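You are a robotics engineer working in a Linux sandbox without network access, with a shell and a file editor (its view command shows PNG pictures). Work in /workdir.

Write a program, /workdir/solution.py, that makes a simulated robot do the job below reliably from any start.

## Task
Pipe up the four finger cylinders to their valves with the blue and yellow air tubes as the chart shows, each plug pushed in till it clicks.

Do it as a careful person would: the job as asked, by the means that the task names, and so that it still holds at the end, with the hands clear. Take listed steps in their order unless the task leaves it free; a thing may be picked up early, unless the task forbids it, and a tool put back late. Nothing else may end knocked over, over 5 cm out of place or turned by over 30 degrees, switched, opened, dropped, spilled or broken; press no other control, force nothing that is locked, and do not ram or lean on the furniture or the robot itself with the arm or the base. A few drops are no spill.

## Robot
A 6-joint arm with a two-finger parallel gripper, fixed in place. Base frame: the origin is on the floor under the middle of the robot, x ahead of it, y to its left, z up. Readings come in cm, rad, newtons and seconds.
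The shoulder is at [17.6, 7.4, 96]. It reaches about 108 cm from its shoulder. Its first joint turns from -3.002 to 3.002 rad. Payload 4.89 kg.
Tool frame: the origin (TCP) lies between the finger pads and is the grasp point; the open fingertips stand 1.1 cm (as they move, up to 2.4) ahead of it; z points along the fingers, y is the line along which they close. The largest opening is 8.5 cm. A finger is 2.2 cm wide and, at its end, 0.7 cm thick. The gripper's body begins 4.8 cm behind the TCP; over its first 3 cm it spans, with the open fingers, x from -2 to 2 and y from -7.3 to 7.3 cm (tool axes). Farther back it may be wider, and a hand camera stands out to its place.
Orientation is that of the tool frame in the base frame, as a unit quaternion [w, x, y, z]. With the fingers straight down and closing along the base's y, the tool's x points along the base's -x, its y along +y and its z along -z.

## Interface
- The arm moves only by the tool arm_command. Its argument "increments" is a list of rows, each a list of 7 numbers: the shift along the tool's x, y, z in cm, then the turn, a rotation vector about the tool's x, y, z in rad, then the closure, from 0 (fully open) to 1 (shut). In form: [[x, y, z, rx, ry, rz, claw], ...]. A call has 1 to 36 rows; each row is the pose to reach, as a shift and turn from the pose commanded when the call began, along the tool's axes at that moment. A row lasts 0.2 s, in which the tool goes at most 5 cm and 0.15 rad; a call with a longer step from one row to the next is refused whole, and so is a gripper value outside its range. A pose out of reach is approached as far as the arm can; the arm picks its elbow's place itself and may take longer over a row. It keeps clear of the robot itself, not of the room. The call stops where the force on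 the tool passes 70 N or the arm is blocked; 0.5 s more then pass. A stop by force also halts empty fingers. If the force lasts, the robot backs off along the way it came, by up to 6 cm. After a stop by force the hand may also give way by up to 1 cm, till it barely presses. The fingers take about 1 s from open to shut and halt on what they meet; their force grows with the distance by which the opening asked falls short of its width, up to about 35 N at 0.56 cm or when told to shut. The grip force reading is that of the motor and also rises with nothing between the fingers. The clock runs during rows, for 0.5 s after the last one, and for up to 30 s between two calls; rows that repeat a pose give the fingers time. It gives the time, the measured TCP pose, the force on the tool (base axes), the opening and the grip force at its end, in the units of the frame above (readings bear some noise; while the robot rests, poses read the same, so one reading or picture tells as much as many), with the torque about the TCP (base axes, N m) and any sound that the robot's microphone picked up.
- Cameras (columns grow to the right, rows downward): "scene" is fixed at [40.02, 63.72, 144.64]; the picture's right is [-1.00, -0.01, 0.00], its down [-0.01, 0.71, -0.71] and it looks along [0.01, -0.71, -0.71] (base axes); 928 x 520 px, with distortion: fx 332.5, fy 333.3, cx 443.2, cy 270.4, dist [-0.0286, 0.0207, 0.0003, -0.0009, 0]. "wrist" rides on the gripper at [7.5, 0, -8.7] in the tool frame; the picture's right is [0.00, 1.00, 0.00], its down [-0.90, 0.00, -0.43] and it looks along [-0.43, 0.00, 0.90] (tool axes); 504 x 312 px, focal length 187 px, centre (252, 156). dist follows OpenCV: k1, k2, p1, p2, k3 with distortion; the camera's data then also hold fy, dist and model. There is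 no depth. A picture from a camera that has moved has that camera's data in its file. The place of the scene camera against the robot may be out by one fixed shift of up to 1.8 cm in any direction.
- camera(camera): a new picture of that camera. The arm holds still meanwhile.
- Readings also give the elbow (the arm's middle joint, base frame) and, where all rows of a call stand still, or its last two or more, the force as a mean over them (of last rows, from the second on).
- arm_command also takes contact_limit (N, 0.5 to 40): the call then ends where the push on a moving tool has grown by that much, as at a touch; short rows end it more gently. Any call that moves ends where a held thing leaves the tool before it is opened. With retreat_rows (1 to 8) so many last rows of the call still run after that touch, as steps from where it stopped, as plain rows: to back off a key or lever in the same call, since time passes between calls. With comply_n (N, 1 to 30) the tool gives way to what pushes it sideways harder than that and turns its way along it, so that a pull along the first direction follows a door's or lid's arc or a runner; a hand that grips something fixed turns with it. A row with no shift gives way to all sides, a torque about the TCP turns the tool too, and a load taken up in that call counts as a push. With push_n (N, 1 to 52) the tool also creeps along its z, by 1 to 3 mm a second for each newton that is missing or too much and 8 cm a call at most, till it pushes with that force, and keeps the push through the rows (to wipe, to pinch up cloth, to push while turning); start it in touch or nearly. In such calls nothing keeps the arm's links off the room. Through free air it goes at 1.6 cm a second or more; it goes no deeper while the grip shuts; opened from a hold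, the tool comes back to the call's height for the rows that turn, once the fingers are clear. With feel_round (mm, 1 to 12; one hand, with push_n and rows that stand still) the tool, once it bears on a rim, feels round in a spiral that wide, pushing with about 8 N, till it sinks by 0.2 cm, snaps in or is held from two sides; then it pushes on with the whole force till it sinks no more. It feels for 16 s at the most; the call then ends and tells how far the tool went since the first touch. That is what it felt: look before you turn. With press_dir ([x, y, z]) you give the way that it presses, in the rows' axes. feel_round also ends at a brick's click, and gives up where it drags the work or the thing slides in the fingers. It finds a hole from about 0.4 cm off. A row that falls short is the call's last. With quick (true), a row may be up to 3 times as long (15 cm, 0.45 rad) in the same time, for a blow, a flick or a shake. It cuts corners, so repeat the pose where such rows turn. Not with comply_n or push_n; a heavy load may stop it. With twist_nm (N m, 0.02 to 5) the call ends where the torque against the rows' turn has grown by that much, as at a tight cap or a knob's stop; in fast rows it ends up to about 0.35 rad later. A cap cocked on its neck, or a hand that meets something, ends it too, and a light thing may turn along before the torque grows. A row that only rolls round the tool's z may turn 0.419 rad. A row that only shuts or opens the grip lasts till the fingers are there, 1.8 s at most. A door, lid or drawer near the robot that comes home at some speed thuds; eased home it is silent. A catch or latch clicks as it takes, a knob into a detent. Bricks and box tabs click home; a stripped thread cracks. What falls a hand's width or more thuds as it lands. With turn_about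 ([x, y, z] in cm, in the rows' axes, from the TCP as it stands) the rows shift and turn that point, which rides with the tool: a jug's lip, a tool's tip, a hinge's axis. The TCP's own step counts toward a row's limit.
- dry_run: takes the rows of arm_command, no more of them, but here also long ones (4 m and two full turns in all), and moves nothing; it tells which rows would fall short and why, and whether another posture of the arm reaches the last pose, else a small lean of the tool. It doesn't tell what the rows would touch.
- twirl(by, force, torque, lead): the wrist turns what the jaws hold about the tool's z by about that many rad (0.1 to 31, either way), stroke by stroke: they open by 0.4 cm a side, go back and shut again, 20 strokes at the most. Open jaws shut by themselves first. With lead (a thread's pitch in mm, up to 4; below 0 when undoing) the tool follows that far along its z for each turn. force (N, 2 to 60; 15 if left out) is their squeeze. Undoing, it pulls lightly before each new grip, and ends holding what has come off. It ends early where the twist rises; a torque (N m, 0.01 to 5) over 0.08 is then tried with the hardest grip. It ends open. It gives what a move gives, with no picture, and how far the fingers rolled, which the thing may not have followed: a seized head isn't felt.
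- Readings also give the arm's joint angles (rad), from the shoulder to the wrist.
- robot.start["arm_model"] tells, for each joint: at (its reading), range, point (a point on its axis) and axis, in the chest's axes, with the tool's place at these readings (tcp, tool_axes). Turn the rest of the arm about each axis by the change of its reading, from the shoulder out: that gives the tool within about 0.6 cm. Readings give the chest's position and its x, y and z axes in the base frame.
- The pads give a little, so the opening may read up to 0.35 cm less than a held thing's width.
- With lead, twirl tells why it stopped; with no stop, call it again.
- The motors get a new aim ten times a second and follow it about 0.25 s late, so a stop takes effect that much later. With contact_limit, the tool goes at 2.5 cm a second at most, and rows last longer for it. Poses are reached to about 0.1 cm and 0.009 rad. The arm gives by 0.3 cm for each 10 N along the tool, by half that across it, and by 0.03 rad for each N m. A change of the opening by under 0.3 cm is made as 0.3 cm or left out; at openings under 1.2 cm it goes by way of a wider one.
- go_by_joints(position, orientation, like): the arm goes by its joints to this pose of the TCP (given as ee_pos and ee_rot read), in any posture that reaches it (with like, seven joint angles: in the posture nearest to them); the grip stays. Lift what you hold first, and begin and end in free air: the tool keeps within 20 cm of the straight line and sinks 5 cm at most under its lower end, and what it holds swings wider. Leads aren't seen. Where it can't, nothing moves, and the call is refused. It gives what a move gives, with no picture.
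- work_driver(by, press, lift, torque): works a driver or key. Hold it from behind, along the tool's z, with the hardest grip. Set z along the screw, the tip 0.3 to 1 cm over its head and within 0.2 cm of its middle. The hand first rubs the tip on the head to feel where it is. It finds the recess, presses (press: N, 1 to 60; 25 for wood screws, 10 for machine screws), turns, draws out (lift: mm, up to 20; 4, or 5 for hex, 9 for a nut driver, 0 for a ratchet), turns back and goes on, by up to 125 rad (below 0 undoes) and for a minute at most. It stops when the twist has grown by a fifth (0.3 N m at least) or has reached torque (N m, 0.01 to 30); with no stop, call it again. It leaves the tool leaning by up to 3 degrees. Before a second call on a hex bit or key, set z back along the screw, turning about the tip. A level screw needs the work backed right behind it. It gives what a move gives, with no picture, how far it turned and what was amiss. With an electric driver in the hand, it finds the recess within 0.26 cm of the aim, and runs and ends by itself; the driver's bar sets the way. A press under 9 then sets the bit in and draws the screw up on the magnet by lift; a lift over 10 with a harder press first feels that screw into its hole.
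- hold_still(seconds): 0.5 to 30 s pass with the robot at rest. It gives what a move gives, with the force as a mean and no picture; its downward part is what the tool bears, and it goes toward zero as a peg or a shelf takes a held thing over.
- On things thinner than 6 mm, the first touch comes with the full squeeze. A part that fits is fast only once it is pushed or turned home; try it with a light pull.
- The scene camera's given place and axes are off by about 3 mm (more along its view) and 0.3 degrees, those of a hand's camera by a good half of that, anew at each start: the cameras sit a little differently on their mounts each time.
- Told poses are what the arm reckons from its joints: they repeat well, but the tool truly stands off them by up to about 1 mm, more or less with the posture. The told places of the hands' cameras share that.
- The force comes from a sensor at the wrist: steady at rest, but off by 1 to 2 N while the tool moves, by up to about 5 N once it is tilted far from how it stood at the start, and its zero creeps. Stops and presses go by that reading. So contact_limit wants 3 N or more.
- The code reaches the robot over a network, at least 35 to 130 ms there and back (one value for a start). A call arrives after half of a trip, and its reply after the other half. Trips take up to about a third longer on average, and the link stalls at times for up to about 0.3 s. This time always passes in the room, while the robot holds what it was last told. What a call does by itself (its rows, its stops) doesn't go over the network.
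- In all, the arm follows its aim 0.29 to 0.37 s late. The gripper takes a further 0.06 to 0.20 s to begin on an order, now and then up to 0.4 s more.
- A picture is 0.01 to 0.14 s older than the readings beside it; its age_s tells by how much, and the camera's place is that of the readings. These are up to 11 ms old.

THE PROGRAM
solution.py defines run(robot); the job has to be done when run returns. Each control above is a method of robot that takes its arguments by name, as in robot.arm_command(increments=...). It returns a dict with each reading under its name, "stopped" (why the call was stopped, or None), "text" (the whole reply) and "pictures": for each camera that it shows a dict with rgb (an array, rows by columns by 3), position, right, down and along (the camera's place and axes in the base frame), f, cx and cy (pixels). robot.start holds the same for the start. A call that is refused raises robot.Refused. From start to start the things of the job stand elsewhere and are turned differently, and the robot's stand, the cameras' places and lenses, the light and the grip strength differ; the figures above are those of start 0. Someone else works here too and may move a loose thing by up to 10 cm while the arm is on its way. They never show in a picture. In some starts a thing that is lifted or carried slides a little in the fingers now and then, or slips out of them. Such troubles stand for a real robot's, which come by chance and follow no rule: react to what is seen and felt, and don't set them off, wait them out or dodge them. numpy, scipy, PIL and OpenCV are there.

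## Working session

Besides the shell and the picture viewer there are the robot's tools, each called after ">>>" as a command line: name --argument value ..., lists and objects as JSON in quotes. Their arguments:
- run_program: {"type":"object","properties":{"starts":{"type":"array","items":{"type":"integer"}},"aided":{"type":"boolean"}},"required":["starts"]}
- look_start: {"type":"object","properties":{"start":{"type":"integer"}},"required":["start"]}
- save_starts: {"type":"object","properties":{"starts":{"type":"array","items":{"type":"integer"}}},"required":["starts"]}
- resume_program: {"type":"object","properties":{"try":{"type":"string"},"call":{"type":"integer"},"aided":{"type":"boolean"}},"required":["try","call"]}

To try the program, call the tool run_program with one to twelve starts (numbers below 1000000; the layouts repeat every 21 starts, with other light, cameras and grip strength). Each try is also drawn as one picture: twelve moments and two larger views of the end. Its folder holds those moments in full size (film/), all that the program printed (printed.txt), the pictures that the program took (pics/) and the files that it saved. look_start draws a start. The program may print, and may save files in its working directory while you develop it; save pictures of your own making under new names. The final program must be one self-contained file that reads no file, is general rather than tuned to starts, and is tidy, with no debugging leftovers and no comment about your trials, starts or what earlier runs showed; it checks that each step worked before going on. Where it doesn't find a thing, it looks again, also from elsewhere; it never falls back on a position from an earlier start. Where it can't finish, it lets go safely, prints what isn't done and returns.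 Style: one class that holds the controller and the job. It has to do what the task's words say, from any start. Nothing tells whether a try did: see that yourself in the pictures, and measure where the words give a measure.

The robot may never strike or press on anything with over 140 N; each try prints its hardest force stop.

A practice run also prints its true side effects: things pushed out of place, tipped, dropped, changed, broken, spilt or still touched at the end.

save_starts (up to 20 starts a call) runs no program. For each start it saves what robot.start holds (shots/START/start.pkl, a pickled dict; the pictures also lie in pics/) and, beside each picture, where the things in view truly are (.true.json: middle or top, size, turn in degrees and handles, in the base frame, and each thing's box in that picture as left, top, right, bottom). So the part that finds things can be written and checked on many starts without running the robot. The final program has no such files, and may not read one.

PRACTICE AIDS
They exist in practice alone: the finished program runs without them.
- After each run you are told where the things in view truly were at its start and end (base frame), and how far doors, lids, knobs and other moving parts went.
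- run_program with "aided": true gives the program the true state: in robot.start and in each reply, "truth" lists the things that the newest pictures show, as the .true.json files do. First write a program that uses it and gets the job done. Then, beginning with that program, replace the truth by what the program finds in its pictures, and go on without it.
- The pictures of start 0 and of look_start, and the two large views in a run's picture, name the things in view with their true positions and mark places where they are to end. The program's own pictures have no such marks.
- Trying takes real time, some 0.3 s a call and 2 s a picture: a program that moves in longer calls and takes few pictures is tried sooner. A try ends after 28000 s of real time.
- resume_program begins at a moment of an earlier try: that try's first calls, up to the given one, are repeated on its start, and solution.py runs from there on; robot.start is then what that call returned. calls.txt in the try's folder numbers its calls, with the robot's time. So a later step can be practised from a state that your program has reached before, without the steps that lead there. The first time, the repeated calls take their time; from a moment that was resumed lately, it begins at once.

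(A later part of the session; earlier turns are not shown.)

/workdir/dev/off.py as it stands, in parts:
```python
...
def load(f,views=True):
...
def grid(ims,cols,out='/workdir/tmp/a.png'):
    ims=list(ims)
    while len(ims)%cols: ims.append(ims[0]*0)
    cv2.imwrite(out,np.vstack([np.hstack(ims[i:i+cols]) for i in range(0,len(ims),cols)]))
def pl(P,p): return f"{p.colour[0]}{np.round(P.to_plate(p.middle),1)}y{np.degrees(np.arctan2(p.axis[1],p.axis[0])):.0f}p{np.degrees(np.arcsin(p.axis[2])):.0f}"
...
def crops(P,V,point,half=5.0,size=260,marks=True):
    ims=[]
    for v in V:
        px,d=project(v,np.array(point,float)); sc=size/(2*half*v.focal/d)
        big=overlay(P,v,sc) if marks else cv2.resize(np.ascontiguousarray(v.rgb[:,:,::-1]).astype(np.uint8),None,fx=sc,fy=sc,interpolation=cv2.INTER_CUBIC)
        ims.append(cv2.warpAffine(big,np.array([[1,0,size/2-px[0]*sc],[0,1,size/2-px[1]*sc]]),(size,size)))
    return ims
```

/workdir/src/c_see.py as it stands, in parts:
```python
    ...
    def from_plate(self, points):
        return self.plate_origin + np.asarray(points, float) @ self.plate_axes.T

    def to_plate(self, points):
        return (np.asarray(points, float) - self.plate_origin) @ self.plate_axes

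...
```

```bash
cd /workdir; cp -r src src_v3; for s in 7 14 12; do echo == $s; grep -E "SETBACK|END|!|fetch|pinch|laid|check_ports|draw_out|hoist|Trace|Error" runs/013_start$s/log.txt | grep -v snap | cut -c1-190; done
```

```text
== 7
35 55s hoist
38 80s hoisted [-8.  31.   0.7] 1.39
144 363s fetch b[ 6.  18.3  0.7]y2p0
146 374s SETBACK (('1', 'blue'), ('B', 'blue')) neither its plug nor its tube can be gripped
158 391s fetch b[ 6.1 18.3  0.7]y2p0
161 404s SETBACK (('1', 'blue'), ('B', 'blue')) neither its plug nor its tube can be gripped
174 422s fetch b[ 6.  18.3  0.7]y1p0
176 433s SETBACK (('1', 'blue'), ('B', 'blue')) neither its plug nor its tube can be gripped
188 448s fetch b[ 6.2 18.3  0.7]y-3p-0
191 463s SETBACK (('1', 'blue'), ('B', 'blue')) neither its plug nor its tube can be gripped
204 483s fetch b[ 6.2 18.3  0.7]y-3p-0
206 494s SETBACK (('1', 'blue'), ('B', 'blue')) neither its plug nor its tube can be gripped
218 510s fetch b[ 6.2 18.2  0.7]y-3p-0
221 522s SETBACK (('1', 'blue'), ('B', 'blue')) neither its plug nor its tube can be gripped
233 539s fetch b[ 6.2 18.3  0.7]y-3p-0
235 550s SETBACK (('1', 'blue'), ('B', 'blue')) neither its plug nor its tube can be gripped
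247 566s fetch b[ 6.2 18.3  0.7]y-3p-0
250 581s SETBACK (('1', 'blue'), ('B', 'blue')) neither its plug nor its tube can be gripped
262 598s fetch y[ 6.9 28.   0.7]y-111p-0 y[10.7 26.3  0.7]y-111p-0
262 598s pinch [ 8.1 31.1  2.7] cost 0.16 lying False lead 4 z [ 0.   -0.02 -1.  ]
269 621s pinched 0.29 [ 8.06 31.13  4.09]
271 634s laid x[-5.  31.1  0.8]y180p0
413 1011s fetch b[-6.8 18.3  0.3]y170p-11
413 1011s pinch [-1.9 18.   3.8] cost 0.20 lying False lead 6 z [-0.02  0.01 -1.  ]
419 1046s pinched 1.39 [-1.91 17.96  3.77]
422 1058s SETBACK (('A', 'blue'), ('2', 'blue')) the fingers did not close on the tube
441 1097s SETBACK (('A', 'blue'), ('2', 'blue')) the plug is no longer where it was seen
459 1137s fetch b[-4.  18.9  1. ]y161p-25
466 1168s SETBACK (('A', 'blue'), ('2', 'blue')) the plug is no longer where it was seen
490 1218s fetch b[-7.  18.2  0.3]y174p-14
490 1218s pinch [-1.9 18.1  4. ] cost 0.36 lying False lead 6 z [-0.12  0.05 -0.99]
496 1253s pinched 1.39 [-1.91 18.13  3.95]
499 1266s SETBACK (('A', 'blue'), ('2', 'blue')) the fingers did not close on the tube
499 1266s END filled 6 setbacks 12 real 1319s cpu 181s
== 14
35 54s hoist
38 80s hoisted [-6.  31.   0.7] 1.39
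112 253s hoist
115 277s hoisted [-4.  27.   0.7] 1.39
204 485s hoist
208 532s hoisted [-6.  27.   0.7] 1.39
241 614s   ! None stopped in row 6: the force on the tool changed by as much a F [ 0.4  0.3 -0.7] [-5.4 15.4  3.5]
261 673s   ! None stopped in row 6: the force on the tool passed its limit at  F [-0.9  4.2  5.2] [-10.4   2.9   9.4]
327 840s   ! None stopped in row 10: the force on the tool changed by as much  F [10.1 12.8  7.8] [-6.9 27.   6.3]
331 852s SETBACK (('A', 'yellow'), ('2', 'yellow')) the hand met something on its way
342 870s   ! pop None F [-0.3  2.2 -0.6] [ 4.6  1.8 29.7]
367 1039s draw_out {'blue': 0, 'yellow': 70}
369 1057s SETBACK (('A', 'yellow'), ('2', 'yellow')) neither its plug nor its tube can be gripped
388 1091s check_ports 5 4 [('A', 'yellow')] 9
405 1124s   ! thud None F [-1.   1.6  1.8] [ -7.7 -37.   19.5]
414 1149s fetch y[ -0.3 -27.6   0.6]y102p0 y[  3.7 -26.6   0.6]y102p-0
414 1149s pinch [  0.6 -32.3   2.7] cost 0.25 lying True lead 6 z [ 0.01  0.   -1.  ]
418 1169s   ! None stopped in row 4: the force on the tool changed by as much a F [-0.1  0.7  2.3] [  0.7 -32.4   3.7]
418 1169s pinched 2.52 [  0.67 -32.35   3.74]
418 1169s SETBACK (('A', 'yellow'), ('2', 'yellow')) the fingers met something beside the tube
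468 1295s SETBACK (('A', 'yellow'), ('2', 'yellow')) the plug is no longer where it was seen
495 1352s fetch y[  3.7 -26.6   0.6]y102p-0
495 1352s pinch [  4.6 -30.9   3.4] cost 0.27 lying False lead 4 z [ 0.1  -0.38 -0.92]
500 1381s   ! None stopped in row 6: the force on the tool changed by as much a F [ 1.6 -0.7  0.4] [  4.6 -30.9   4. ]
503 1386s pinched 0.15 [  4.54 -30.88   5.4 ]
503 1386s hoist
507 1438s hoisted [10.  37.   0.7] 0.12
509 1452s laid x[-5.1 28.1  1.7]y-180p0
537 1518s fetch y[  3.8 -26.4   0.6]y100p-0 y[ -0.5 -27.5   0.6]y104p-0
537 1518s pinch [  1.8 -38.5   2.7] cost 0.54 lying True lead 12 z [ 0.01  0.   -1.  ]
541 1540s   ! None stopped in row 3: the force on the tool changed by as much a F [-0.5  0.2  2.3] [  1.7 -38.6   3.8]
541 1540s pinched 2.57 [  1.74 -38.65   3.78]
541 1540s SETBACK (('A', 'yellow'), ('2', 'yellow')) the fingers met something beside the tube
577 1641s SETBACK (('A', 'yellow'), ('2', 'yellow')) the plug is no longer where it was seen
625 1770s SETBACK (('A', 'yellow'), ('2', 'yellow')) the plug is no longer where it was seen
637 1786s fetch b[-12.6  29.5   0.6]y-95p-0 b[-16.7  30.3   0.6]y-102p-0
637 1786s pinch [-15.8  33.9   2.9] cost 0.21 lying False lead 4 z [-0.03 -0.22 -0.97]
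640 1798s   ! None stopped in row 4: the force on the tool changed by as much a F [ 1.2 -0.4  1. ] [-15.9  33.9   3.8]
643 1802s pinched 0.15 [-15.86  33.87   5.09]
645 1813s laid x[-8.  31.   1.9]y-40p-0
668 1862s   ! None stopped in row 6: the force on the tool changed by as much a F [ 2.3 -0.5 -2.9] [-12.3  31.9   2.9]
673 1880s SETBACK (('A', 'blue'), ('2', 'blue')) the fingers did not close on the plug's barrel
695 1931s   ! None stopped in row 6: the force on the tool changed by as much a F [ 2.4 -1.3 -2.6] [-11.8  28.4   2.9]
700 1949s SETBACK (('A', 'blue'), ('2', 'blue')) the fingers did not close on the plug's barrel
718 1978s fetch b[-18.5  27.3   0.6]y-122p0 b[-10.9  23.    0.6]y-108p-0
718 1978s pinch [-14.6  33.2   2.7] cost 0.40 lying True lead 6 z [ 0.01 -0.   -1.  ]
721 1993s   ! None stopped in row 3: the force on the tool changed by as much a F [ 0.2 -0.3  1.2] [-14.6  33.2   3.7]
721 1993s pinched 2.57 [-14.58  33.19   3.67]
721 1993s SETBACK (('A', 'blue'), ('2', 'blue')) the fingers met something beside the tube
746 2059s SETBACK (('A', 'blue'), ('2', 'blue')) the fingers did not close on the plug's barrel
769 2101s   ! None stopped in row 6: the force on the tool changed by as much a F [ 2.1 -0.4 -4.3] [-10.6  21.9   2.7]
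774 2120s SETBACK (('A', 'blue'), ('2', 'blue')) the fingers did not close on the plug's barrel
774 2120s END filled 4 setbacks 12 real 3673s cpu 265s
== 12
59 118s fetch y[13.8 19.5  0.7]y16p-0
62 130s SETBACK (('1', 'yellow'), ('B', 'yellow')) neither its plug nor its tube can be gripped
75 148s fetch y[14.  19.6  0.7]y15p-0
77 158s SETBACK (('1', 'yellow'), ('B', 'yellow')) neither its plug nor its tube can be gripped
89 174s fetch y[13.9 19.5  0.7]y16p-0
91 184s SETBACK (('1', 'yellow'), ('B', 'yellow')) neither its plug nor its tube can be gripped
105 207s fetch y[13.9 19.5  0.7]y16p-0
107 219s SETBACK (('1', 'yellow'), ('B', 'yellow')) neither its plug nor its tube can be gripped
119 236s fetch y[13.9 19.5  0.7]y16p-0
121 247s SETBACK (('1', 'yellow'), ('B', 'yellow')) neither its plug nor its tube can be gripped
134 266s fetch y[13.9 19.6  0.7]y15p-0
136 276s SETBACK (('1', 'yellow'), ('B', 'yellow')) neither its plug nor its tube can be gripped
148 291s fetch y[13.9 19.5  0.7]y16p-0
150 302s SETBACK (('1', 'yellow'), ('B', 'yellow')) neither its plug nor its tube can be gripped
162 318s fetch y[13.9 19.6  0.7]y15p-0
164 328s SETBACK (('1', 'yellow'), ('B', 'yellow')) neither its plug nor its tube can be gripped
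176 343s fetch b[-14.3  29.3   0.7]y-66p-0 b[ 4.1 28.4  0.7]y-89p-0 b[-0.1 28.5  0.7]y-89p-0 b[-18.2  27.6   0.7]y-66p-0
176 343s pinch [-21.1  34.5   3. ] cost 0.43 lying True lead 8 z [-0.16  0.39 -0.91]
179 358s   ! None stopped in row 12: the force on the tool changed by as much  F [ 0.9 -1.3  1.9] [-21.1  34.4   2.6]
182 362s pinched 0.29 [-21.13  34.46   4.08]
184 382s laid x[10.  31.   0.4]y-20p-0
213 439s hoist
216 464s hoisted [-12.   27.    0.7] 1.4
291 640s hoist
294 666s hoisted [-6.  27.   0.7] 1.4
440 1038s hoist
443 1063s hoisted [  2.  -27.    0.7] 1.4
519 1266s hoist
522 1292s hoisted [ -4.  -27.    0.7] 1.4
598 1480s hoist
601 1506s hoisted [ -6.  -27.    0.7] 1.4
643 1632s   ! None stopped in row 8: the force on the tool changed by as much a F [ 3.1  2.  -3.5] [  5.2 -21.7  21. ]
645 1640s   ! None stopped in row 6: the force on the tool changed by as much a F [ 4.   3.1 -0.1] [ -0.4 -28.1   9.3]
649 1653s SETBACK (('D', 'yellow'), ('3', 'yellow')) the hand met something on its way
676 1710s   ! None stopped in row 10: the force on the tool changed by as much  F [ 2.5  1.7 -2.8] [  3.1 -24.3  25.2]
679 1722s laid x[ -8.  -28.1   1.2]y-140p0
682 1736s SETBACK (('D', 'yellow'), ('3', 'yellow')) the hand met something on its way
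694 1753s fetch y[ -7.7 -27.6   0.7]y-145p-0
694 1753s pinch [ -3.1 -24.    2.8] cost 0.31 lying False lead 6 z [ 0.36  0.28 -0.89]
700 1773s pinched 0.29 [ -3.1  -24.02   4.25]
702 1782s laid x[ -2.  -28.    0.7]y-120p-0
731 1846s   ! None stopped in row 7: the force on the tool changed by as much a F [ 3.3  2.8 -0.6] [ -2.8 -29.4  17.5]
734 1854s laid x[ -5. -31.   1.]y-120p0
737 1869s SETBACK (('D', 'yellow'), ('3', 'yellow')) the hand met something on its way
763 1922s   ! None stopped in row 7: the force on the tool changed by as much a F [ 3.4  2.5 -1.3] [ -2.9 -28.6  18.5]
766 1931s laid x[ -5.  -34.    0.9]y-120p0
769 1945s SETBACK (('D', 'yellow'), ('3', 'yellow')) the hand met something on its way
769 1945s END filled 12 setbacks 12 real 2072s cpu 157s
```

```bash
cd /workdir; for s in 19 4 16; do echo == $s; grep -E "SETBACK|END|!|fetch|pinch |laid|check_ports|draw_out|Trace|Error" runs/013_start$s/log.txt | grep -v snap | sed 's/None stopped in row/r/; s/the force on the tool changed by[a-z ]*//' | cut -c1-150; done
```

```text
== 19
484 1266s laid x[-13.9 -31.1   2. ]y-80p0
672 1803s   ! r 7: F [ 2.1  1.6 -2.4] [  3.  -23.8  18.1]
674 1808s   ! r 4: F [ 2.5  2.1 -0.9] [ -0.3 -28.    9.6]
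676 1811s   ! thud None F [-0.7 -1.4 -0.1] [  1.5 -25.7  12.4]
678 1820s SETBACK (('D', 'yellow'), ('3', 'yellow')) the hand met something on its way
705 1900s   ! r 6: F [ 2.9  2.  -3.7] [  0.9 -24.   16.6]
707 1905s   ! r 3: F [ 2.   1.2 -1. ] [ -1.2 -27.5   8.7]
709 1908s   ! thud None F [-0.3 -1.5  0.1] [  0.6 -24.4  11.5]
711 1917s SETBACK (('D', 'yellow'), ('3', 'yellow')) the hand met something on its way
723 1932s fetch y[  2.  -24.2   0.8]y-134p-12
743 2008s   ! r 9: F [ 1.2  2.5 -0.8] [ -9.4 -30.2   9.8]
746 2015s laid x[ -8. -28.   1.]y-140p-0
749 2028s SETBACK (('D', 'yellow'), ('3', 'yellow')) the hand met something on its way
784 2118s   ! r 7: F [ 3.1  1.2 -2.6] [ -6.3 -25.5  17.2]
787 2127s laid x[ -5.  -34.    0.9]y-120p0
790 2141s SETBACK (('D', 'yellow'), ('3', 'yellow')) the hand met something on its way
815 2203s   ! r 6: F [ 2.8  2.3 -1.8] [ -3.1 -29.6  16.9]
818 2211s laid x[-11.  -28.    0.9]y-140p0
821 2226s SETBACK (('D', 'yellow'), ('3', 'yellow')) the hand met something on its way
833 2242s fetch y[ -8.6 -26.6   0.7]y-141p-0
833 2242s pinch [ -2.8 -22.7   2.7] cost 0.31 lying True lead 6 z [ 0. -0. -1.]
837 2271s   ! r 12: F [-0.2  0.2  1.3] [ -2.8 -22.7   2.3]
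841 2278s   ! r 5: F [1.6 1.1 0.2] [ -3.9 -25.9   4.4]
844 2282s laid x[ -5.  -25.    0.4]y-140p-0
847 2295s SETBACK (('D', 'yellow'), ('3', 'yellow')) the hand met something on its way
873 2352s   ! r 6: F [ 4.3  1.8 -3. ] [ -6.9 -26.7  15.5]
875 2357s   ! r 4: F [3.9 2.2 0.1] [ -6.9 -30.5   7. ]
879 2370s SETBACK (('D', 'yellow'), ('3', 'yellow')) the hand met something on its way
907 2443s   ! r 8: F [ 3.   0.4 -3.1] [ -5.3 -23.8  19.8]
909 2450s   ! r 6: F [ 4.1  1.9 -0.8] [ -8.6 -28.5   7. ]
911 2453s   ! thud None F [-0.4 -2.1  0. ] [ -7.8 -27.2  10.5]
913 2462s SETBACK (('D', 'yellow'), ('3', 'yellow')) the hand met something on its way
925 2475s fetch b[  6.8 -25.    0.7]y70p-0 b[ 12.8 -29.1   1.2]y44p1
925 2475s pinch [  2.8 -36.5   5.4] cost 0.63 lying False lead 12 z [-0.16 -0.29 -0.94]
935 2513s laid x[ -8.  -31.    0.7]y160p0
1051 2849s fetch y[ -8.6 -25.1   0.7]y-142p-0
1051 2849s pinch [ -6.  -23.1   2.7] cost 0.12 lying False lead 4 z [-0.03 -0.02 -1.  ]
1059 2873s laid x[ -2.  -30.9   0.8]y-120p-0
1087 2947s   ! r 6: F [ 2.9  4.  -2.3] [ -2.4 -30.5  16.6]
1090 2954s laid x[ -5.  -34.    0.9]y-120p-0
1093 2968s SETBACK (('D', 'yellow'), ('3', 'yellow')) the hand met something on its way
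1105 2987s fetch y[ -4.3 -32.9   0.7]y-117p-0
1105 2987s pinch [ -0.9 -27.4   2.7] cost 0.32 lying True lead 8 z [ 0.01 -0.   -1.  ]
1108 3004s   ! r 13: F [-0.1  0.7  1.1] [ -0.9 -27.4   2.3]
1112 3010s   ! r 2: F [2.1 3.1 0.1] [ -2.3 -28.7   4.6]
1114 3014s   ! r 2: F [1.5 2.9 0.2] [ -2.2 -28.6   4.6]
1115 3015s laid x[ -0.3 -26.8   1.4]y-133p0
1118 3028s SETBACK (('D', 'yellow'), ('3', 'yellow')) the hand met something on its way
1145 3087s   ! r 6: F [ 2.2  1.6 -1.9] [ -3.3 -29.6  16.8]
1148 3094s laid x[ -2.  -31.1   0.9]y-120p-0
1151 3108s SETBACK (('D', 'yellow'), ('3', 'yellow')) the hand met something on its way
1151 3108s END filled 15 setbacks 12 real 3633s cpu 324s
== 4
497 1289s   ! r 5: F [ 0.9  0.9 -3.7] [-0.7 -8.2 24.7]
500 1302s   ! r 5: F [ 0.2  0.8 -3.4] [ -5.5 -11.2  25.3]
570 1532s   ! r 10: F [ 0.5  1.7 -4.1] [  3.3 -23.2  25.3]
572 1538s   ! r 4: F [ 1.5  2.6 -4.6] [ -0.9 -28.6  20. ]
574 1541s   ! thud None F [-0.2 -0.4  0. ] [  1.9 -25.5  20.7]
575 1546s SETBACK (('D', 'yellow'), ('3', 'yellow')) the hand met something on its way
601 1608s   ! r 9: F [ 3.1  1.8 -4.8] [ -2.2 -24.6  22.6]
603 1611s   ! thud stopped in row 2: the held thing left the tool; the commande F [ 0.1 -0.3 -0.5] [ -3.  -27.   17.5]
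607 1620s SETBACK (('D', 'yellow'), ('3', 'yellow')) the hand met something on its way
619 1636s fetch y[ -3.6 -28.4   0.6]y-119p-0
619 1636s pinch [ -1.  -24.6   3. ] cost 0.27 lying False lead 4 z [-0.34 -0.39 -0.86]
628 1671s laid x[ -5.  -25.1   0.7]y-140p0
664 1756s   ! r 7: F [ 3.7  2.1 -4. ] [ -6.3 -25.1  17.8]
667 1765s laid x[ -5.  -34.    0.9]y-120p0
670 1779s SETBACK (('D', 'yellow'), ('3', 'yellow')) the hand met something on its way
697 1843s   ! r 7: F [ 2.4  2.8 -4.1] [ -2.9 -27.9  19. ]
700 1852s laid x[ -2.  -34.    0.9]y-120p0
703 1866s SETBACK (('D', 'yellow'), ('3', 'yellow')) the hand met something on its way
715 1882s fetch y[ -1.6 -33.4   0.6]y-98p0
715 1882s pinch [ -1.2 -29.9   2.7] cost 0.92 lying False lead 4 z [ 0.35  0.58 -0.73]
723 1908s laid x[ -2.  -31.    0.7]y-120p-0
752 1985s   ! r 7: F [ 1.5  1.7 -2.7] [ -1.3 -30.   17.7]
755 1994s laid x[ -5.  -34.    0.8]y-120p-0
758 2008s SETBACK (('D', 'yellow'), ('3', 'yellow')) the hand met something on its way
786 2071s   ! r 7: F [ 2.7  2.2 -3.5] [ -2.3 -29.   17.7]
788 2078s   ! r 5: F [ 4.4  2.4 -1.5] [ -7.7 -29.5   6.8]
792 2093s SETBACK (('D', 'yellow'), ('3', 'yellow')) the hand met something on its way
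804 2110s fetch b[ 13.2 -27.    0.6]y82p-0 b[ 17.3 -27.2   0.6]y87p-0
804 2110s pinch [ 12.8 -33.3   2.7] cost 0.85 lying True lead 8 z [ 0.01 -0.   -1.  ]
807 2128s   ! r 13: F [ 0.2 -0.5  0.5] [ 12.8 -33.3   2.4]
812 2146s laid x[ -2.  -31.    0.4]y160p-0
868 2264s fetch b[ 20.  -26.    0.6]y-41p0
868 2264s pinch [ 14.8 -21.8   3. ] cost 0.21 lying False lead 6 z [-0.09  0.08 -0.99]
876 2308s laid x[ -7.9 -24.9   0.8]y-120p0
947 2491s   ! r 8: F [ 1.9  2.3 -5.5] [ -2.7 -25.8  21.4]
950 2501s laid x[ -5. -34.   1.]y-120p-0
953 2515s SETBACK (('D', 'yellow'), ('3', 'yellow')) the hand met something on its way
979 2569s   ! r 8: F [ 1.7  1.1 -4.3] [ -2.1 -27.9  19.9]
982 2578s laid x[ -5.  -31.    0.9]y-120p-0
985 2593s SETBACK (('D', 'yellow'), ('3', 'yellow')) the hand met something on its way
997 2610s fetch y[ -4.9 -30.7   0.6]y-120p0
997 2610s pinch [ -2.6 -27.    2.9] cost 0.22 lying True lead 4 z [-0.26 -0.33 -0.91]
1001 2633s   ! r 12: F [-0.4 -0.7  0.9] [ -2.7 -27.    2.6]
1006 2642s laid x[ -1.9 -31.    0.4]y-120p-0
1035 2722s   ! r 7: F [ 2.   0.6 -2.1] [ -1.2 -30.3  18.3]
1038 2730s laid x[ -4.9 -34.    1. ]y-120p-0
1041 2744s SETBACK (('D', 'yellow'), ('3', 'yellow')) the hand met something on its way
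1068 2804s   ! r 8: F [ 1.7  1.2 -4.3] [ -1.6 -27.6  20.6]
1071 2813s laid x[ -8.  -31.    0.9]y-140p0
1074 2828s SETBACK (('D', 'yellow'), ('3', 'yellow')) the hand met something on its way
1086 2843s fetch y[ -6.8 -29.7   0.6]y-128p-0
1086 2843s pinch [ -1.5 -24.3   2.9] cost 0.39 lying True lead 8 z [-0.33 -0.27 -0.91]
1090 2872s   ! r 12: F [-0.9 -1.   0.5] [ -1.5 -24.3   2.6]
1095 2880s laid x[ -1.9 -25.    0.9]y-120p-0
1138 3005s   ! r 7: F [ 3.   1.4 -3.2] [ -3.8 -28.4  17.6]
1141 3013s laid x[ -1.9 -34.    0.9]y-120p0
1144 3028s SETBACK (('D', 'yellow'), ('3', 'yellow')) the hand met something on its way
1172 3097s   ! r 7: F [ 1.7  2.  -3.3] [ -0.9 -30.7  18.3]
1174 3103s   ! r 5: F [ 2.3  2.4 -0.6] [ -5.5 -31.9   6.9]
1178 3118s SETBACK (('D', 'yellow'), ('3', 'yellow')) the hand met something on its way
1178 3118s END filled 15 setbacks 12 real 3582s cpu 289s
== 16
523 1417s fetch y[  3.6 -23.4   0.7]y-131p-0
541 1478s   ! r 9: F [ 3.6  1.1 -2.9] [ -4.4 -33.5   9.8]
544 1485s laid x[ -5. -34.   1.]y-120p-0
547 1500s SETBACK (('D', 'yellow'), ('3', 'yellow')) the hand met something on its way
572 1547s   ! r 7: F [ 0.4  2.9 -3.4] [ -1.5 -28.4  19.3]
575 1556s laid x[ -5. -34.   1.]y-120p0
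578 1570s SETBACK (('D', 'yellow'), ('3', 'yellow')) the hand met something on its way
591 1592s fetch y[ -3.5 -28.7   0.7]y-136p-0
591 1592s pinch [ -0.3 -25.6   2.9] cost 0.21 lying False lead 4 z [ 0.26  0.26 -0.93]
599 1620s laid x[ -2.  -28.    0.7]y-120p0
636 1714s   ! r 7: F [ 2.   4.7 -4.3] [ -2.5 -29.3  18. ]
639 1723s laid x[-11.  -28.    0.9]y-140p-0
642 1738s SETBACK (('D', 'yellow'), ('3', 'yellow')) the hand met something on its way
672 1799s   ! r 7: F [ 3.5  3.7 -5.3] [ -6.4 -24.6  18.6]
674 1806s   ! r 5: F [ 3.3  4.5 -1.6] [ -6.8 -30.9   6.8]
678 1819s SETBACK (('D', 'yellow'), ('3', 'yellow')) the hand met something on its way
690 1834s fetch y[ -6.6 -27.1   0.7]y-146p-0
690 1834s pinch [ -0.3 -23.    3. ] cost 0.43 lying True lead 8 z [ 0.36  0.23 -0.91]
694 1859s   ! r 12: F [ 1.4 -2.2 -0.6] [ -0.4 -23.1   2.6]
699 1872s laid x[  1.  -28.    0.4]y-120p0
729 1947s   ! r 7: F [ 0.5  3.2 -2.5] [ -1.2 -30.8  17.2]
732 1955s laid x[ -5.  -31.1   0.9]y-120p0
735 1969s SETBACK (('D', 'yellow'), ('3', 'yellow')) the hand met something on its way
763 2026s   ! r 7: F [ 1.3  3.7 -4.1] [ -3.  -28.4  18.8]
766 2035s laid x[-10.9 -28.    0.9]y-140p0
769 2050s SETBACK (('D', 'yellow'), ('3', 'yellow')) the hand met something on its way
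781 2068s fetch b[ 12.1 -25.2   0.7]y103p-0 b[ 16.1 -24.2   0.7]y104p0
781 2068s pinch [ 14.  -34.6   2.7] cost 0.62 lying True lead 11 z [ 0.01  0.   -1.  ]
784 2085s   ! r 12: F [ 0.1 -0.7 -0.5] [ 14.1 -34.6   2.4]
789 2102s laid x[  1.  -34.    0.5]y-180p0
900 2388s   ! r 8: F [ 3.5  3.4 -4.9] [ -6.1 -24.5  19.3]
903 2397s laid x[ -8.1 -28.    1.2]y-140p-0
906 2411s SETBACK (('D', 'yellow'), ('3', 'yellow')) the hand met something on its way
939 2484s   ! r 7: F [ 2.7  3.8 -4.5] [ -5.5 -25.9  18.5]
942 2493s laid x[ -5.  -34.    0.9]y-120p-0
945 2507s SETBACK (('D', 'yellow'), ('3', 'yellow')) the hand met something on its way
957 2522s fetch y[ -4.1 -32.1   0.7]y-130p0
974 2561s laid x[ -8.  -31.1   0.9]y-140p-0
1003 2621s   ! r 7: F [ 2.8  4.3 -5.3] [ -4.5 -26.9  18.7]
1006 2630s laid x[-10.9 -27.9   1.1]y-140p0
1009 2645s SETBACK (('D', 'yellow'), ('3', 'yellow')) the hand met something on its way
1035 2698s   ! r 8: F [ 3.5  3.5 -5.8] [ -5.9 -24.4  20.3]
1038 2707s laid x[ -5.  -28.1   1.5]y-140p-0
1041 2721s SETBACK (('D', 'yellow'), ('3', 'yellow')) the hand met something on its way
1053 2736s fetch y[ -5.1 -28.1   0.7]y-148p-0
1072 2789s laid x[ -8.  -31.1   0.9]y-140p-0
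1102 2863s   ! r 7: F [ 2.4  4.  -5.3] [ -4.1 -27.4  19. ]
1105 2871s laid x[ -5. -31.   1.]y-120p-0
1108 2885s SETBACK (('D', 'yellow'), ('3', 'yellow')) the hand met something on its way
1134 2939s   ! r 7: F [ 2.3  4.6 -4.5] [ -3.1 -28.5  19.1]
1137 2947s laid x[ -8.  -31.    1.1]y-140p0
1140 2961s SETBACK (('D', 'yellow'), ('3', 'yellow')) the hand met something on its way
1140 2961s END filled 15 setbacks 12 real 3127s cpu 267s
```

```bash
cd /workdir; for s in 20 1 0 3 9; do echo == $s; grep -E "SETBACK|END|!|fetch|pinch |laid|check_ports|draw_out|Trace|Error" runs/013_start$s/log.txt | grep -v snap | sed 's/None stopped in row/r/; s/the force on the tool changed by[a-z ]*//' | cut -c1-150; done
```

```text
== 20
216 507s fetch y[14.1 24.9  0.8]y97p-13
216 507s pinch [15.3 18.6  4.3] cost 0.23 lying False lead 6 z [ 0.07 -0.22 -0.97]
226 549s laid x[-8.  25.   0.8]y140p0
290 712s   ! r 6: F [ 0.1  0.8 -0.4] [-3.8 25.9  3.6]
291 714s   ! r 5: F [-0.3  1.2  1.5] [-3.7 25.8  3.5]
294 728s SETBACK (('A', 'blue'), ('2', 'blue')) the fingers met something beside the plug
324 791s   ! r 6: F [ 0.1  0.8 -0.8] [-3.5 25.6  3.4]
325 793s   ! r 4: F [ 0.   0.7 -0.1] [-3.4 25.5  3.4]
328 806s SETBACK (('A', 'blue'), ('2', 'blue')) the fingers met something beside the plug
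340 822s fetch b[-0.3 24.2  0.7]y-54p-0 b[-1.9 23.9  0.7]y-46p-0
340 822s pinch [-6.4 34.3  2.8] cost 0.44 lying True lead 11 z [ 0.01  0.   -1.  ]
343 838s   ! r 12: F [-0.4 -1.   0.8] [-6.3 34.3  2.4]
348 853s laid x[ 4.1 30.9  0.5]y-20p0
568 1460s fetch b[  5.3 -28.5   0.7]y-41p0
568 1460s pinch [  2.8 -26.4   2.8] cost 0.12 lying True lead 4 z [ 0.01  0.   -1.  ]
572 1478s   ! r 12: F [ 0.3 -0.3  1.9] [  2.8 -26.4   2.4]
577 1492s laid x[ -2.  -28.    0.4]y-120p0
688 1792s laid x[ -5. -28.   1.]y-60p-0
703 1823s fetch b[ -6.4 -27.    0.7]y-121p-0
723 1900s laid x[ -4.9 -34.    0.9]y-120p-0
820 2152s fetch y[  0.  -20.3   0.7]y-161p-0
838 2217s laid x[ -8.  -28.    0.9]y-140p-0
942 2489s laid x[ -5.  -34.    0.9]y-120p-0
957 2520s fetch y[ -4.5 -31.8   0.7]y-78p0
973 2563s laid x[ -4.9 -34.    0.9]y-120p0
1078 2845s laid x[ -2.  -34.    0.9]y-120p-0
1175 3124s laid x[ -8.  -28.    0.9]y-140p0
1190 3155s fetch y[ -6.5 -26.4   0.7]y-62p-0
1190 3155s pinch [ -8.3 -22.3   3.2] cost 0.41 lying False lead 4 z [-0.05 -0.38 -0.92]
1198 3188s SETBACK (('D', 'yellow'), ('3', 'yellow')) the fingers did not close on the tube
1306 3489s laid x[ -5.  -34.1   0.9]y-120p-0
1321 3521s fetch y[ -4.2 -31.5   0.7]y-45p0
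1335 3550s laid x[ -5.  -31.1   0.9]y-120p-0
1351 3587s fetch b[ 11.4 -25.9   0.7]y73p-0 b[  7.4 -24.6   1. ]y82p10
1351 3587s pinch [  6.5 -28.7   3. ] cost 0.27 lying True lead 4 z [-0.18 -0.38 -0.91]
1355 3611s   ! r 13: F [ 3.  -0.9  0.8] [  6.5 -28.7   2.6]
1361 3630s laid x[-11.  -34.    0.4]y-160p-0
1457 3874s fetch y[ -3.9 -30.6   0.7]y-46p0
1457 3874s pinch [ -6.6 -28.1   3.6] cost 0.12 lying False lead 4 z [ 0.   -0.05 -1.  ]
1467 3922s laid x[ -2.  -31.    1.2]y-20p-0
1484 3963s fetch y[ -2.5 -25.6   0.9]y133p-19
1501 4012s laid x[ -8.  -28.    1.2]y-140p-0
1516 4041s fetch y[ -7.3 -27.    1. ]y-168p-21
1531 4073s laid x[ -4.9 -31.    1.2]y-120p-0
1546 4102s fetch y[ -5.7 -29.8   0.7]y-99p-0
1546 4102s pinch [ -5.3 -26.6   3. ] cost 0.15 lying False lead 4 z [ 0.01  0.08 -1.  ]
1550 4122s   ! r 7: F [0.8 1.2 2.2] [ -5.3 -26.6   3.4]
1555 4131s laid x[  1.1 -28.    1.6]y-120p-0
1597 4246s SETBACK (('D', 'yellow'), ('3', 'yellow')) the fingers did not close on the plug's barrel
1617 4284s fetch y[  0.7 -26.7   0.7]y-107p-0
1633 4341s laid x[ -5. -34.   1.]y-120p-0
1685 4491s check_ports 16 16 [] 3
1685 4491s END filled 16 setbacks 9 real 5281s cpu 259s
== 1
220 500s   ! r 7: F [-1.  -0.1 -1.5] [-0.7 28.9  4.1]
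221 502s   ! r 5: F [-1.4  0.2 -1.6] [-0.8 29.   3.8]
224 516s SETBACK (('A', 'yellow'), ('2', 'yellow')) the fingers met something beside the plug
257 590s SETBACK (('A', 'yellow'), ('2', 'yellow')) the plug is no longer where it was seen
295 672s fetch y[-1.4 27.5  1.1]y137p-11
303 705s SETBACK (('A', 'yellow'), ('2', 'yellow')) the plug is no longer where it was seen
337 771s draw_out {'blue': 0, 'yellow': 0}
339 788s SETBACK (('A', 'yellow'), ('2', 'yellow')) neither its plug nor its tube can be gripped
377 865s draw_out {'blue': 0, 'yellow': 1}
379 884s SETBACK (('A', 'yellow'), ('2', 'yellow')) neither its plug nor its tube can be gripped
392 904s fetch y[-1.6 27.7  0.8]y136p-12
400 926s SETBACK (('A', 'yellow'), ('2', 'yellow')) the plug is no longer where it was seen
424 968s   ! r 6: F [ 0.2  0.3 -1.4] [-1.  28.6  4. ]
425 969s   ! r 5: F [ 0.3  0.1 -0.1] [-1.1 28.7  3.9]
428 984s SETBACK (('A', 'yellow'), ('2', 'yellow')) the fingers met something beside the plug
449 1018s   ! r 6: F [-0.4  0.  -2.6] [-1.2 28.2  3.9]
450 1020s   ! r 5: F [ 0.   0.3 -1.9] [-1.4 28.3  3.7]
453 1034s SETBACK (('A', 'yellow'), ('2', 'yellow')) the fingers met something beside the plug
471 1063s fetch b[-5.1 27.   0.6]y-89p-0 b[-2.5 28.   0.6]y-86p0
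471 1063s pinch [-4.3 37.   4.6] cost 0.50 lying False lead 11 z [-0.01 -0.27 -0.96]
482 1122s laid x[ 1.  34.   0.7]y20p-0
637 1552s SETBACK (('4', 'yellow'), ('C', 'yellow')) the fingers did not close on the plug's barrel
651 1579s fetch y[  0.2 -29.7   0.6]y-45p-0
651 1579s pinch [ -3.9 -25.4   2.9] cost 0.36 lying True lead 6 z [ 0.28 -0.31 -0.91]
654 1603s   ! r 11: F [ 1.1 -1.3 -0.1] [ -3.9 -25.4   2.6]
659 1611s laid x[ -2.  -25.1   0.4]y-20p0
674 1642s fetch y[  3.6 -27.    0.6]y-29p0
674 1642s pinch [ -0.1 -24.9   2.9] cost 0.26 lying True lead 4 z [-0.36  0.23 -0.91]
680 1670s   ! r 11: F [ 0.3 -0.3 -0.9] [ -0.1 -25.    2.6]
685 1677s laid x[  1.  -24.9   0.4]y-20p-0
781 1964s fetch b[  6.1 -29.9   0.6]y-48p-0
781 1964s pinch [  0.2 -23.    2.8] cost 0.47 lying False lead 9 z [-0.33  0.32 -0.89]
790 2005s laid x[-14.  -21.9   0.6]y-100p-0
928 2377s   ! r 6: F [ 0.2 -0.4 -2.4] [ -6.2 -27.9   3.6]
929 2378s   ! r 4: F [ 0.6 -0.4 -2.2] [ -6.2 -27.9   3.6]
932 2392s SETBACK (('D', 'blue'), ('3', 'blue')) the fingers met something beside the plug
955 2428s   ! r 7: F [-0.2 -0.5 -1.3] [ -6.2 -27.8   3.6]
956 2430s   ! r 4: F [ 0.  -0.5 -0.4] [ -6.1 -27.8   3.6]
959 2443s SETBACK (('D', 'blue'), ('3', 'blue')) the fingers met something beside the plug
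971 2459s fetch b[ -8.  -26.7   0.6]y148p-0 b[ -9.3 -27.5   0.6]y141p-0
971 2459s pinch [ -3.4 -32.5   2.9] cost 0.39 lying True lead 8 z [ 0.31 -0.29 -0.91]
974 2475s   ! r 12: F [ 1.  -1.3 -0.2] [ -3.4 -32.5   2.6]
979 2488s laid x[ -7.9 -31.    0.4]y160p0
1125 2846s check_ports 16 16 [] 6
1125 2846s END filled 16 setbacks 11 real 3143s cpu 297s
== 0
502 1274s fetch y[  6.9 -22.9   0.7]y89p-0 y[  2.6 -23.3   0.7]y94p0
502 1274s pinch [  3.1 -29.7   2.7] cost 0.28 lying True lead 8 z [ 0.01 -0.   -1.  ]
506 1295s   ! r 13: F [ 0.8 -1.7  0.2] [  3.1 -29.7   2.4]
512 1312s laid x[ -8.  -31.    0.5]y-160p0
575 1496s fetch y[  1.  -25.3   0.7]y-156p-0
575 1496s pinch [  3.9 -24.1   2.8] cost 0.12 lying False lead 4 z [ 0.06  0.03 -1.  ]
584 1537s laid x[ -2.  -31.    0.7]y-120p-0
599 1566s fetch y[ -1.1 -30.3   0.7]y-149p-0
599 1566s pinch [  1.7 -28.5   2.7] cost 0.16 lying False lead 4 z [-0.03 -0.03 -1.  ]
608 1598s laid x[ -2.  -30.9   0.7]y-120p-0
623 1626s fetch y[ -1.2 -30.3   0.7]y-145p-0
623 1626s pinch [  3.7 -26.8   3.1] cost 0.35 lying False lead 6 z [ 0.28  0.19 -0.94]
631 1655s laid x[ -5.  -25.1   0.7]y-140p-0
694 1818s fetch b[ 24.4 -18.3   0.7]y62p-0 b[ 20.6 -16.5   0.7]y65p-0
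694 1818s pinch [ 13.6 -33.1   2.8] cost 1.13 lying True lead 19 z [ 0.5  -0.5  -0.71]
699 1846s   ! r 12: F [ 1.   0.2 -2.2] [ 13.5 -33.1   2.4]
704 1866s laid x[ -7.9 -30.9   0.5]y-160p-0
783 2065s draw_out {'blue': 2, 'yellow': 0}
786 2087s SETBACK (('D', 'blue'), ('3', 'blue')) neither its plug nor its tube can be gripped
828 2199s   ! r 1: F [ 8.7  0.2 -1.1] [-21.8  -7.6  13.4]
830 2202s   ! r 2: F [ 7.8 -0.7 -1.1] [-21.9  -5.7  13.1]
853 2254s check_ports 16 16 [] 9
853 2254s END filled 16 setbacks 1 real 2562s cpu 178s
== 3
70 162s SETBACK (('1', 'yellow'), ('B', 'yellow')) the plug is no longer where it was seen
96 218s SETBACK (('1', 'yellow'), ('B', 'yellow')) the plug is no longer where it was seen
114 248s fetch y[-8.5 33.9  0.7]y125p0
114 248s pinch [-7.2 31.   3.2] cost 0.29 lying False lead 4 z [ 0.02 -0.02 -1.  ]
123 281s laid x[-8.  25.   0.7]y120p-0
708 1860s check_ports 16 16 [] 3
708 1860s END filled 16 setbacks 2 real 1981s cpu 143s
== 9
212 551s laid x[-8.  31.1  2.8]y80p0
240 641s SETBACK (('1', 'blue'), ('B', 'blue')) the plug is no longer where it was seen
252 656s fetch b[-7.4 21.6  0.7]y77p-0
252 656s pinch [-8.3 19.   3.7] cost 0.46 lying False lead 6 z [-0.06 -0.65 -0.76]
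261 689s laid x[-8.  25.   0.6]y80p-0
265 704s   ! thud None F [ 1.1 -0.1 -1.3] [-4.5  4.5 30. ]
276 719s fetch b[ -1.9 -12.6   2.2]y-120p-3
276 719s pinch [ 0.3 -8.5  5.9] cost 0.25 lying False lead 6 z [ 0.03  0.07 -1.  ]
287 780s laid x[-8.  25.   0.7]y80p-1
289 784s   ! r 10: F [0.6 2.9 0.9] [-8.6 21.8  5.2]
809 2161s check_ports 16 16 [] 3
809 2161s END filled 16 setbacks 2 real 2371s cpu 155s
```

```bash
cd /workdir; sed -n '/^4[0-9][0-9] .*SEARCH.*D/,/^58[0-9]/p' runs/013_start16/log.txt | cut -c1-260 | head -60; ls runs/013_start16/film
```

```text
471 1285s SEARCH (('D', 'yellow'), ('3', 'yellow')) filled 12
483 1302s stock 6 5s 12:b[ 16.1 -24.2   0.7]y103p-0f0.88>13m54 13:b[ 12.  -25.2   0.7]y103p-0f0.88>12m54 14:y[-18.4 -26.5   0.7]y95p-0f0.79>15m56 15:y[-14.2 -26.1   0.7]y94p-0f0.81>14m56
489 1327s refit y[-14.2 -26.2   0.6]y94p-1 0.80 0.82 n2 
489 1327s pick y[-14.2 -26.2   0.7]y94p-0 slant 40 cost 0.35 z [-0.05  0.76 -0.64] held [-0.11  0.    2.74]
491 1331s refit y[-14.2 -26.1   0.6]y94p-0 0.82 0.88 n3 
496 1338s hold 1.4 
496 1338s hoist
499 1365s hoisted [ -6.  -27.    0.7] 1.4
502 1375s hold 1.4 
505 1386s enter ('D', 'yellow') yaw 105 True 0.65 f:0.65 [-0.    0.16]
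507 1388s   ! snap None F [ 2.4  0.8 13.8] [  8.5 -14.3   9.8]
507 1388s push True 0:1.16
510 1394s rise
511 1401s SEARCH (('D', 'yellow'), ('3', 'yellow')) filled 13
523 1417s stock 6 7s Dy>13m30 13:y[  3.6 -23.4   0.7]y-131p-0f0.84>Dym30 14:b[ 12.  -25.2   0.7]y102p-0f0.87>15m54 15:b[ 16.  -24.2   0.7]y102p-0f0.87>14m54
523 1417s fetch y[  3.6 -23.4   0.7]y-131p-0
531 1457s refit y[  3.5 -23.4   0.7]y-132p-3 0.83 0.85 n2 
531 1457s pick y[  3.5 -23.4   0.7]y-132p-0 slant 115 cost 0.10 z [ 0.29  0.31 -0.91] held [0.53 0.   2.08]
534 1462s refit y[  3.6 -23.4   0.7]y-132p-3 0.83 0.86 n3 
540 1470s hold 1.4 
540 1470s lay_down
541 1478s   ! None stopped in row 9: the force on the tool changed by as much a F [ 3.6  1.1 -2.9] [ -4.4 -33.5   9.8]
542 1480s lay_down
544 1485s laid x[ -5. -34.   1.]y-120p-0
546 1493s rise
547 1500s SETBACK (('D', 'yellow'), ('3', 'yellow')) the hand met something on its way
547 1500s SEARCH (('D', 'yellow'), ('3', 'yellow')) filled 13
559 1514s stock 6 6s 4y>-m0 Cy>-m0 Dy>13m22 13:y[ -3.6 -30.8   0.7]y-134p-0f0.77>Dym22 14:b[ 12.  -25.2   0.7]y104p0f0.88>15m57 15:b[ 16.1 -24.2   0.7]y104p0f0.88>14m57
564 1529s refit y[ -3.6 -30.7   0.6]y-135p-0 0.81 0.81 n2 
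564 1529s pick y[ -3.6 -30.7   0.7]y-135p-0 slant 40 cost 0.45 z [-0.54 -0.54 -0.64] held [-0.11  0.    2.74]
566 1532s refit y[ -3.6 -30.7   0.7]y-135p0 0.81 0.82 n3 
571 1539s hold 1.47 
572 1547s   ! None stopped in row 7: the force on the tool changed by as much a F [ 0.4  2.9 -3.4] [ -1.5 -28.4  19.3]
573 1548s lay_down
575 1556s laid x[ -5. -34.   1.]y-120p0
577 1561s rise
578 1570s SETBACK (('D', 'yellow'), ('3', 'yellow')) the hand met something on its way
578 1570s SEARCH (('D', 'yellow'), ('3', 'yellow')) filled 13
591 1592s stock 6 6s 4y>-m0 Cy>-m0 Dy>13m27 13:y[ -3.5 -28.7   0.7]y-136p-0f0.81>Dym27 14:b[ 12.1 -25.2   0.7]y102p-0f0.88>15m53 15:b[ 16.1 -24.2   0.7]y104p0f0.89>14m53
591 1592s fetch y[ -3.5 -28.7   0.7]y-136p-0
591 1592s pinch [ -0.3 -25.6   2.9] cost 0.21 lying False lead 4 z [ 0.26  0.26 -0.93]
597 1612s pinched 0.28 [ -0.3  -25.59   4.36]
597 1612s lay_down
599 1620s laid x[ -2.  -28.    0.7]y-120p0
601 1626s rise
602 1634s SEARCH (('D', 'yellow'), ('3', 'yellow')) filled 13
614 1652s stock 6 5s Dy>13m6 13:y[ -4.2 -31.3   0.7]y-132p-0f0.86>Dym6 14:b[ 16.1 -24.2   0.7]y104p-0f0.88>15m54 15:b[ 12.  -25.2   0.7]y105p0f0.87>14m54
622 1678s stock 9 7s Dy>13m26 13:y[ -4.1 -31.2   0.7]y-131p-0f0.82>Dym26 14:b[ 16.1 -24.2   0.7]y103p-0f0.88>15m57 15:b[ 12.  -25.2   0.7]y104p0f0.88>14m57
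628 1696s refit y[ -4.1 -31.3   0.7]y-131p-0 0.81 0.81 n2 
628 1696s pick y[ -4.1 -31.3   0.7]y-131p-0 slant 58 cost 1.30 z [-0.34 -0.41 -0.85] held [0.44 0.   2.74]
630 1700s refit y[ -4.1 -31.2   0.7]y-131p-0 0.81 0.81 n3 
635 1706s hold 1.4 
636 1714s   ! None stopped in row 7: the force on the tool changed by as much a F [ 2.   4.7 -4.3] [ -2.5 -29.3  18. ]
637 1715s lay_down
639 1723s laid x[-11.  -28.    0.9]y-140p-0
641 1729s rise
642 1738s SETBACK (('D', 'yellow'), ('3', 'yellow')) the hand met something on its way
642 1738s SEARCH (('D', 'yellow'), ('3', 'yellow')) filled 13
656 1759s stock 6 5s Dy>13m22 13:y[ -8.9 -26.3   0.7]y-148p-0f0.86>Dym22 14:b[ 12.  -25.2   0.7]y102p-0f0.88>15m55 15:b[ 16.1 -24.2   0.7]y101p-0f0.88>14m55
663 1780s refit y[ -8.9 -26.3   0.7]y-148p-0 0.82 0.84 n2 
00_0s.png
01_56s.png
02_132s.png
03_255s.png
04_410s.png
05_644s.png
06_1056s.png
07_1321s.png
08_1634s.png
09_2017s.png
10_2491s.png
11_2961s.png
```

View /workdir/runs/013_start16/film.png

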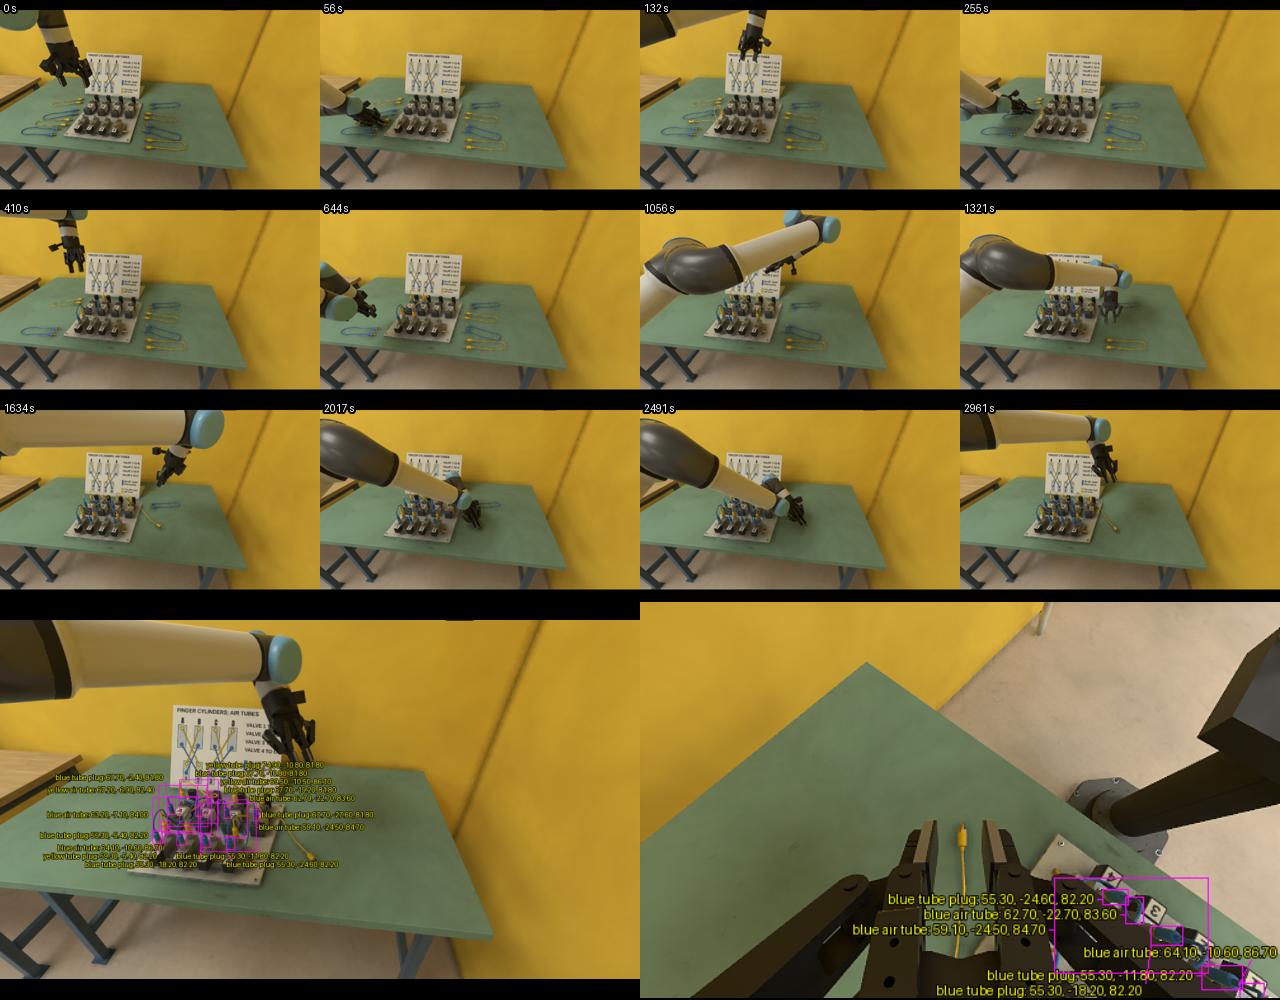

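```bash
cd /workdir; export OMP_NUM_THREADS=1; cat > tmp/c.py <<'EOF'
import sys; sys.path.insert(0,'/workdir/dev')
from off import *
half=float(sys.argv[1]); pt=eval(sys.argv[2]); ims=[]
for f in sys.argv[3:]:
    P,V,D=load(f); ims+=crops(P,V[:6],P.from_plate(pt),half,330,False)
    for p in P.plugs:
        if p.port is None or not (p.mate and p.mate.port): print(p.port or pl(P,p), np.round(P.to_plate(p.tube[::2]),0).astype(int).tolist())
grid(ims,3 if len(ims)<7 else 4)
EOF
python3 tmp/c.py 11 "(7,-16,5)" runs/013_start16/d_0523_stock.pkl
```

```text
('D', 'yellow') [[8, -13, 10], [8, -12, 11], [8, -11, 12], [9, -10, 12], [10, -9, 11], [11, -8, 10], [11, -8, 8], [12, -7, 7], [13, -7, 6], [14, -7, 4], [14, -7, 3], [15, -8, 2]]
y[  3.6 -23.4   0.7]y-131p-0 [[5, -22, 1], [6, -21, 1], [7, -19, 1], [8, -18, 1], [9, -17, 1], [10, -16, 1], [11, -15, 1], [12, -13, 1], [13, -12, 1], [14, -11, 1], [14, -9, 1]]
b[ 12.  -25.2   0.7]y102p-0 [[12, -27, 1], [13, -29, 1], [13, -30, 1], [13, -32, 1], [14, -33, 0], [14, -35, 0], [15, -36, 0], [15, -38, 0], [16, -39, 0], [16, -41, 0], [17, -42, 0], [18, -42, 0]]
b[ 16.  -24.2   0.7]y102p-0 [[16, -26, 1], [17, -28, 1], [17, -29, 0], [18, -31, 0], [18, -32, 0], [19, -34, 0], [19, -35, 0], [19, -37, 0], [20, -38, 0], [20, -40, 1], [20, -41, 1]]
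```

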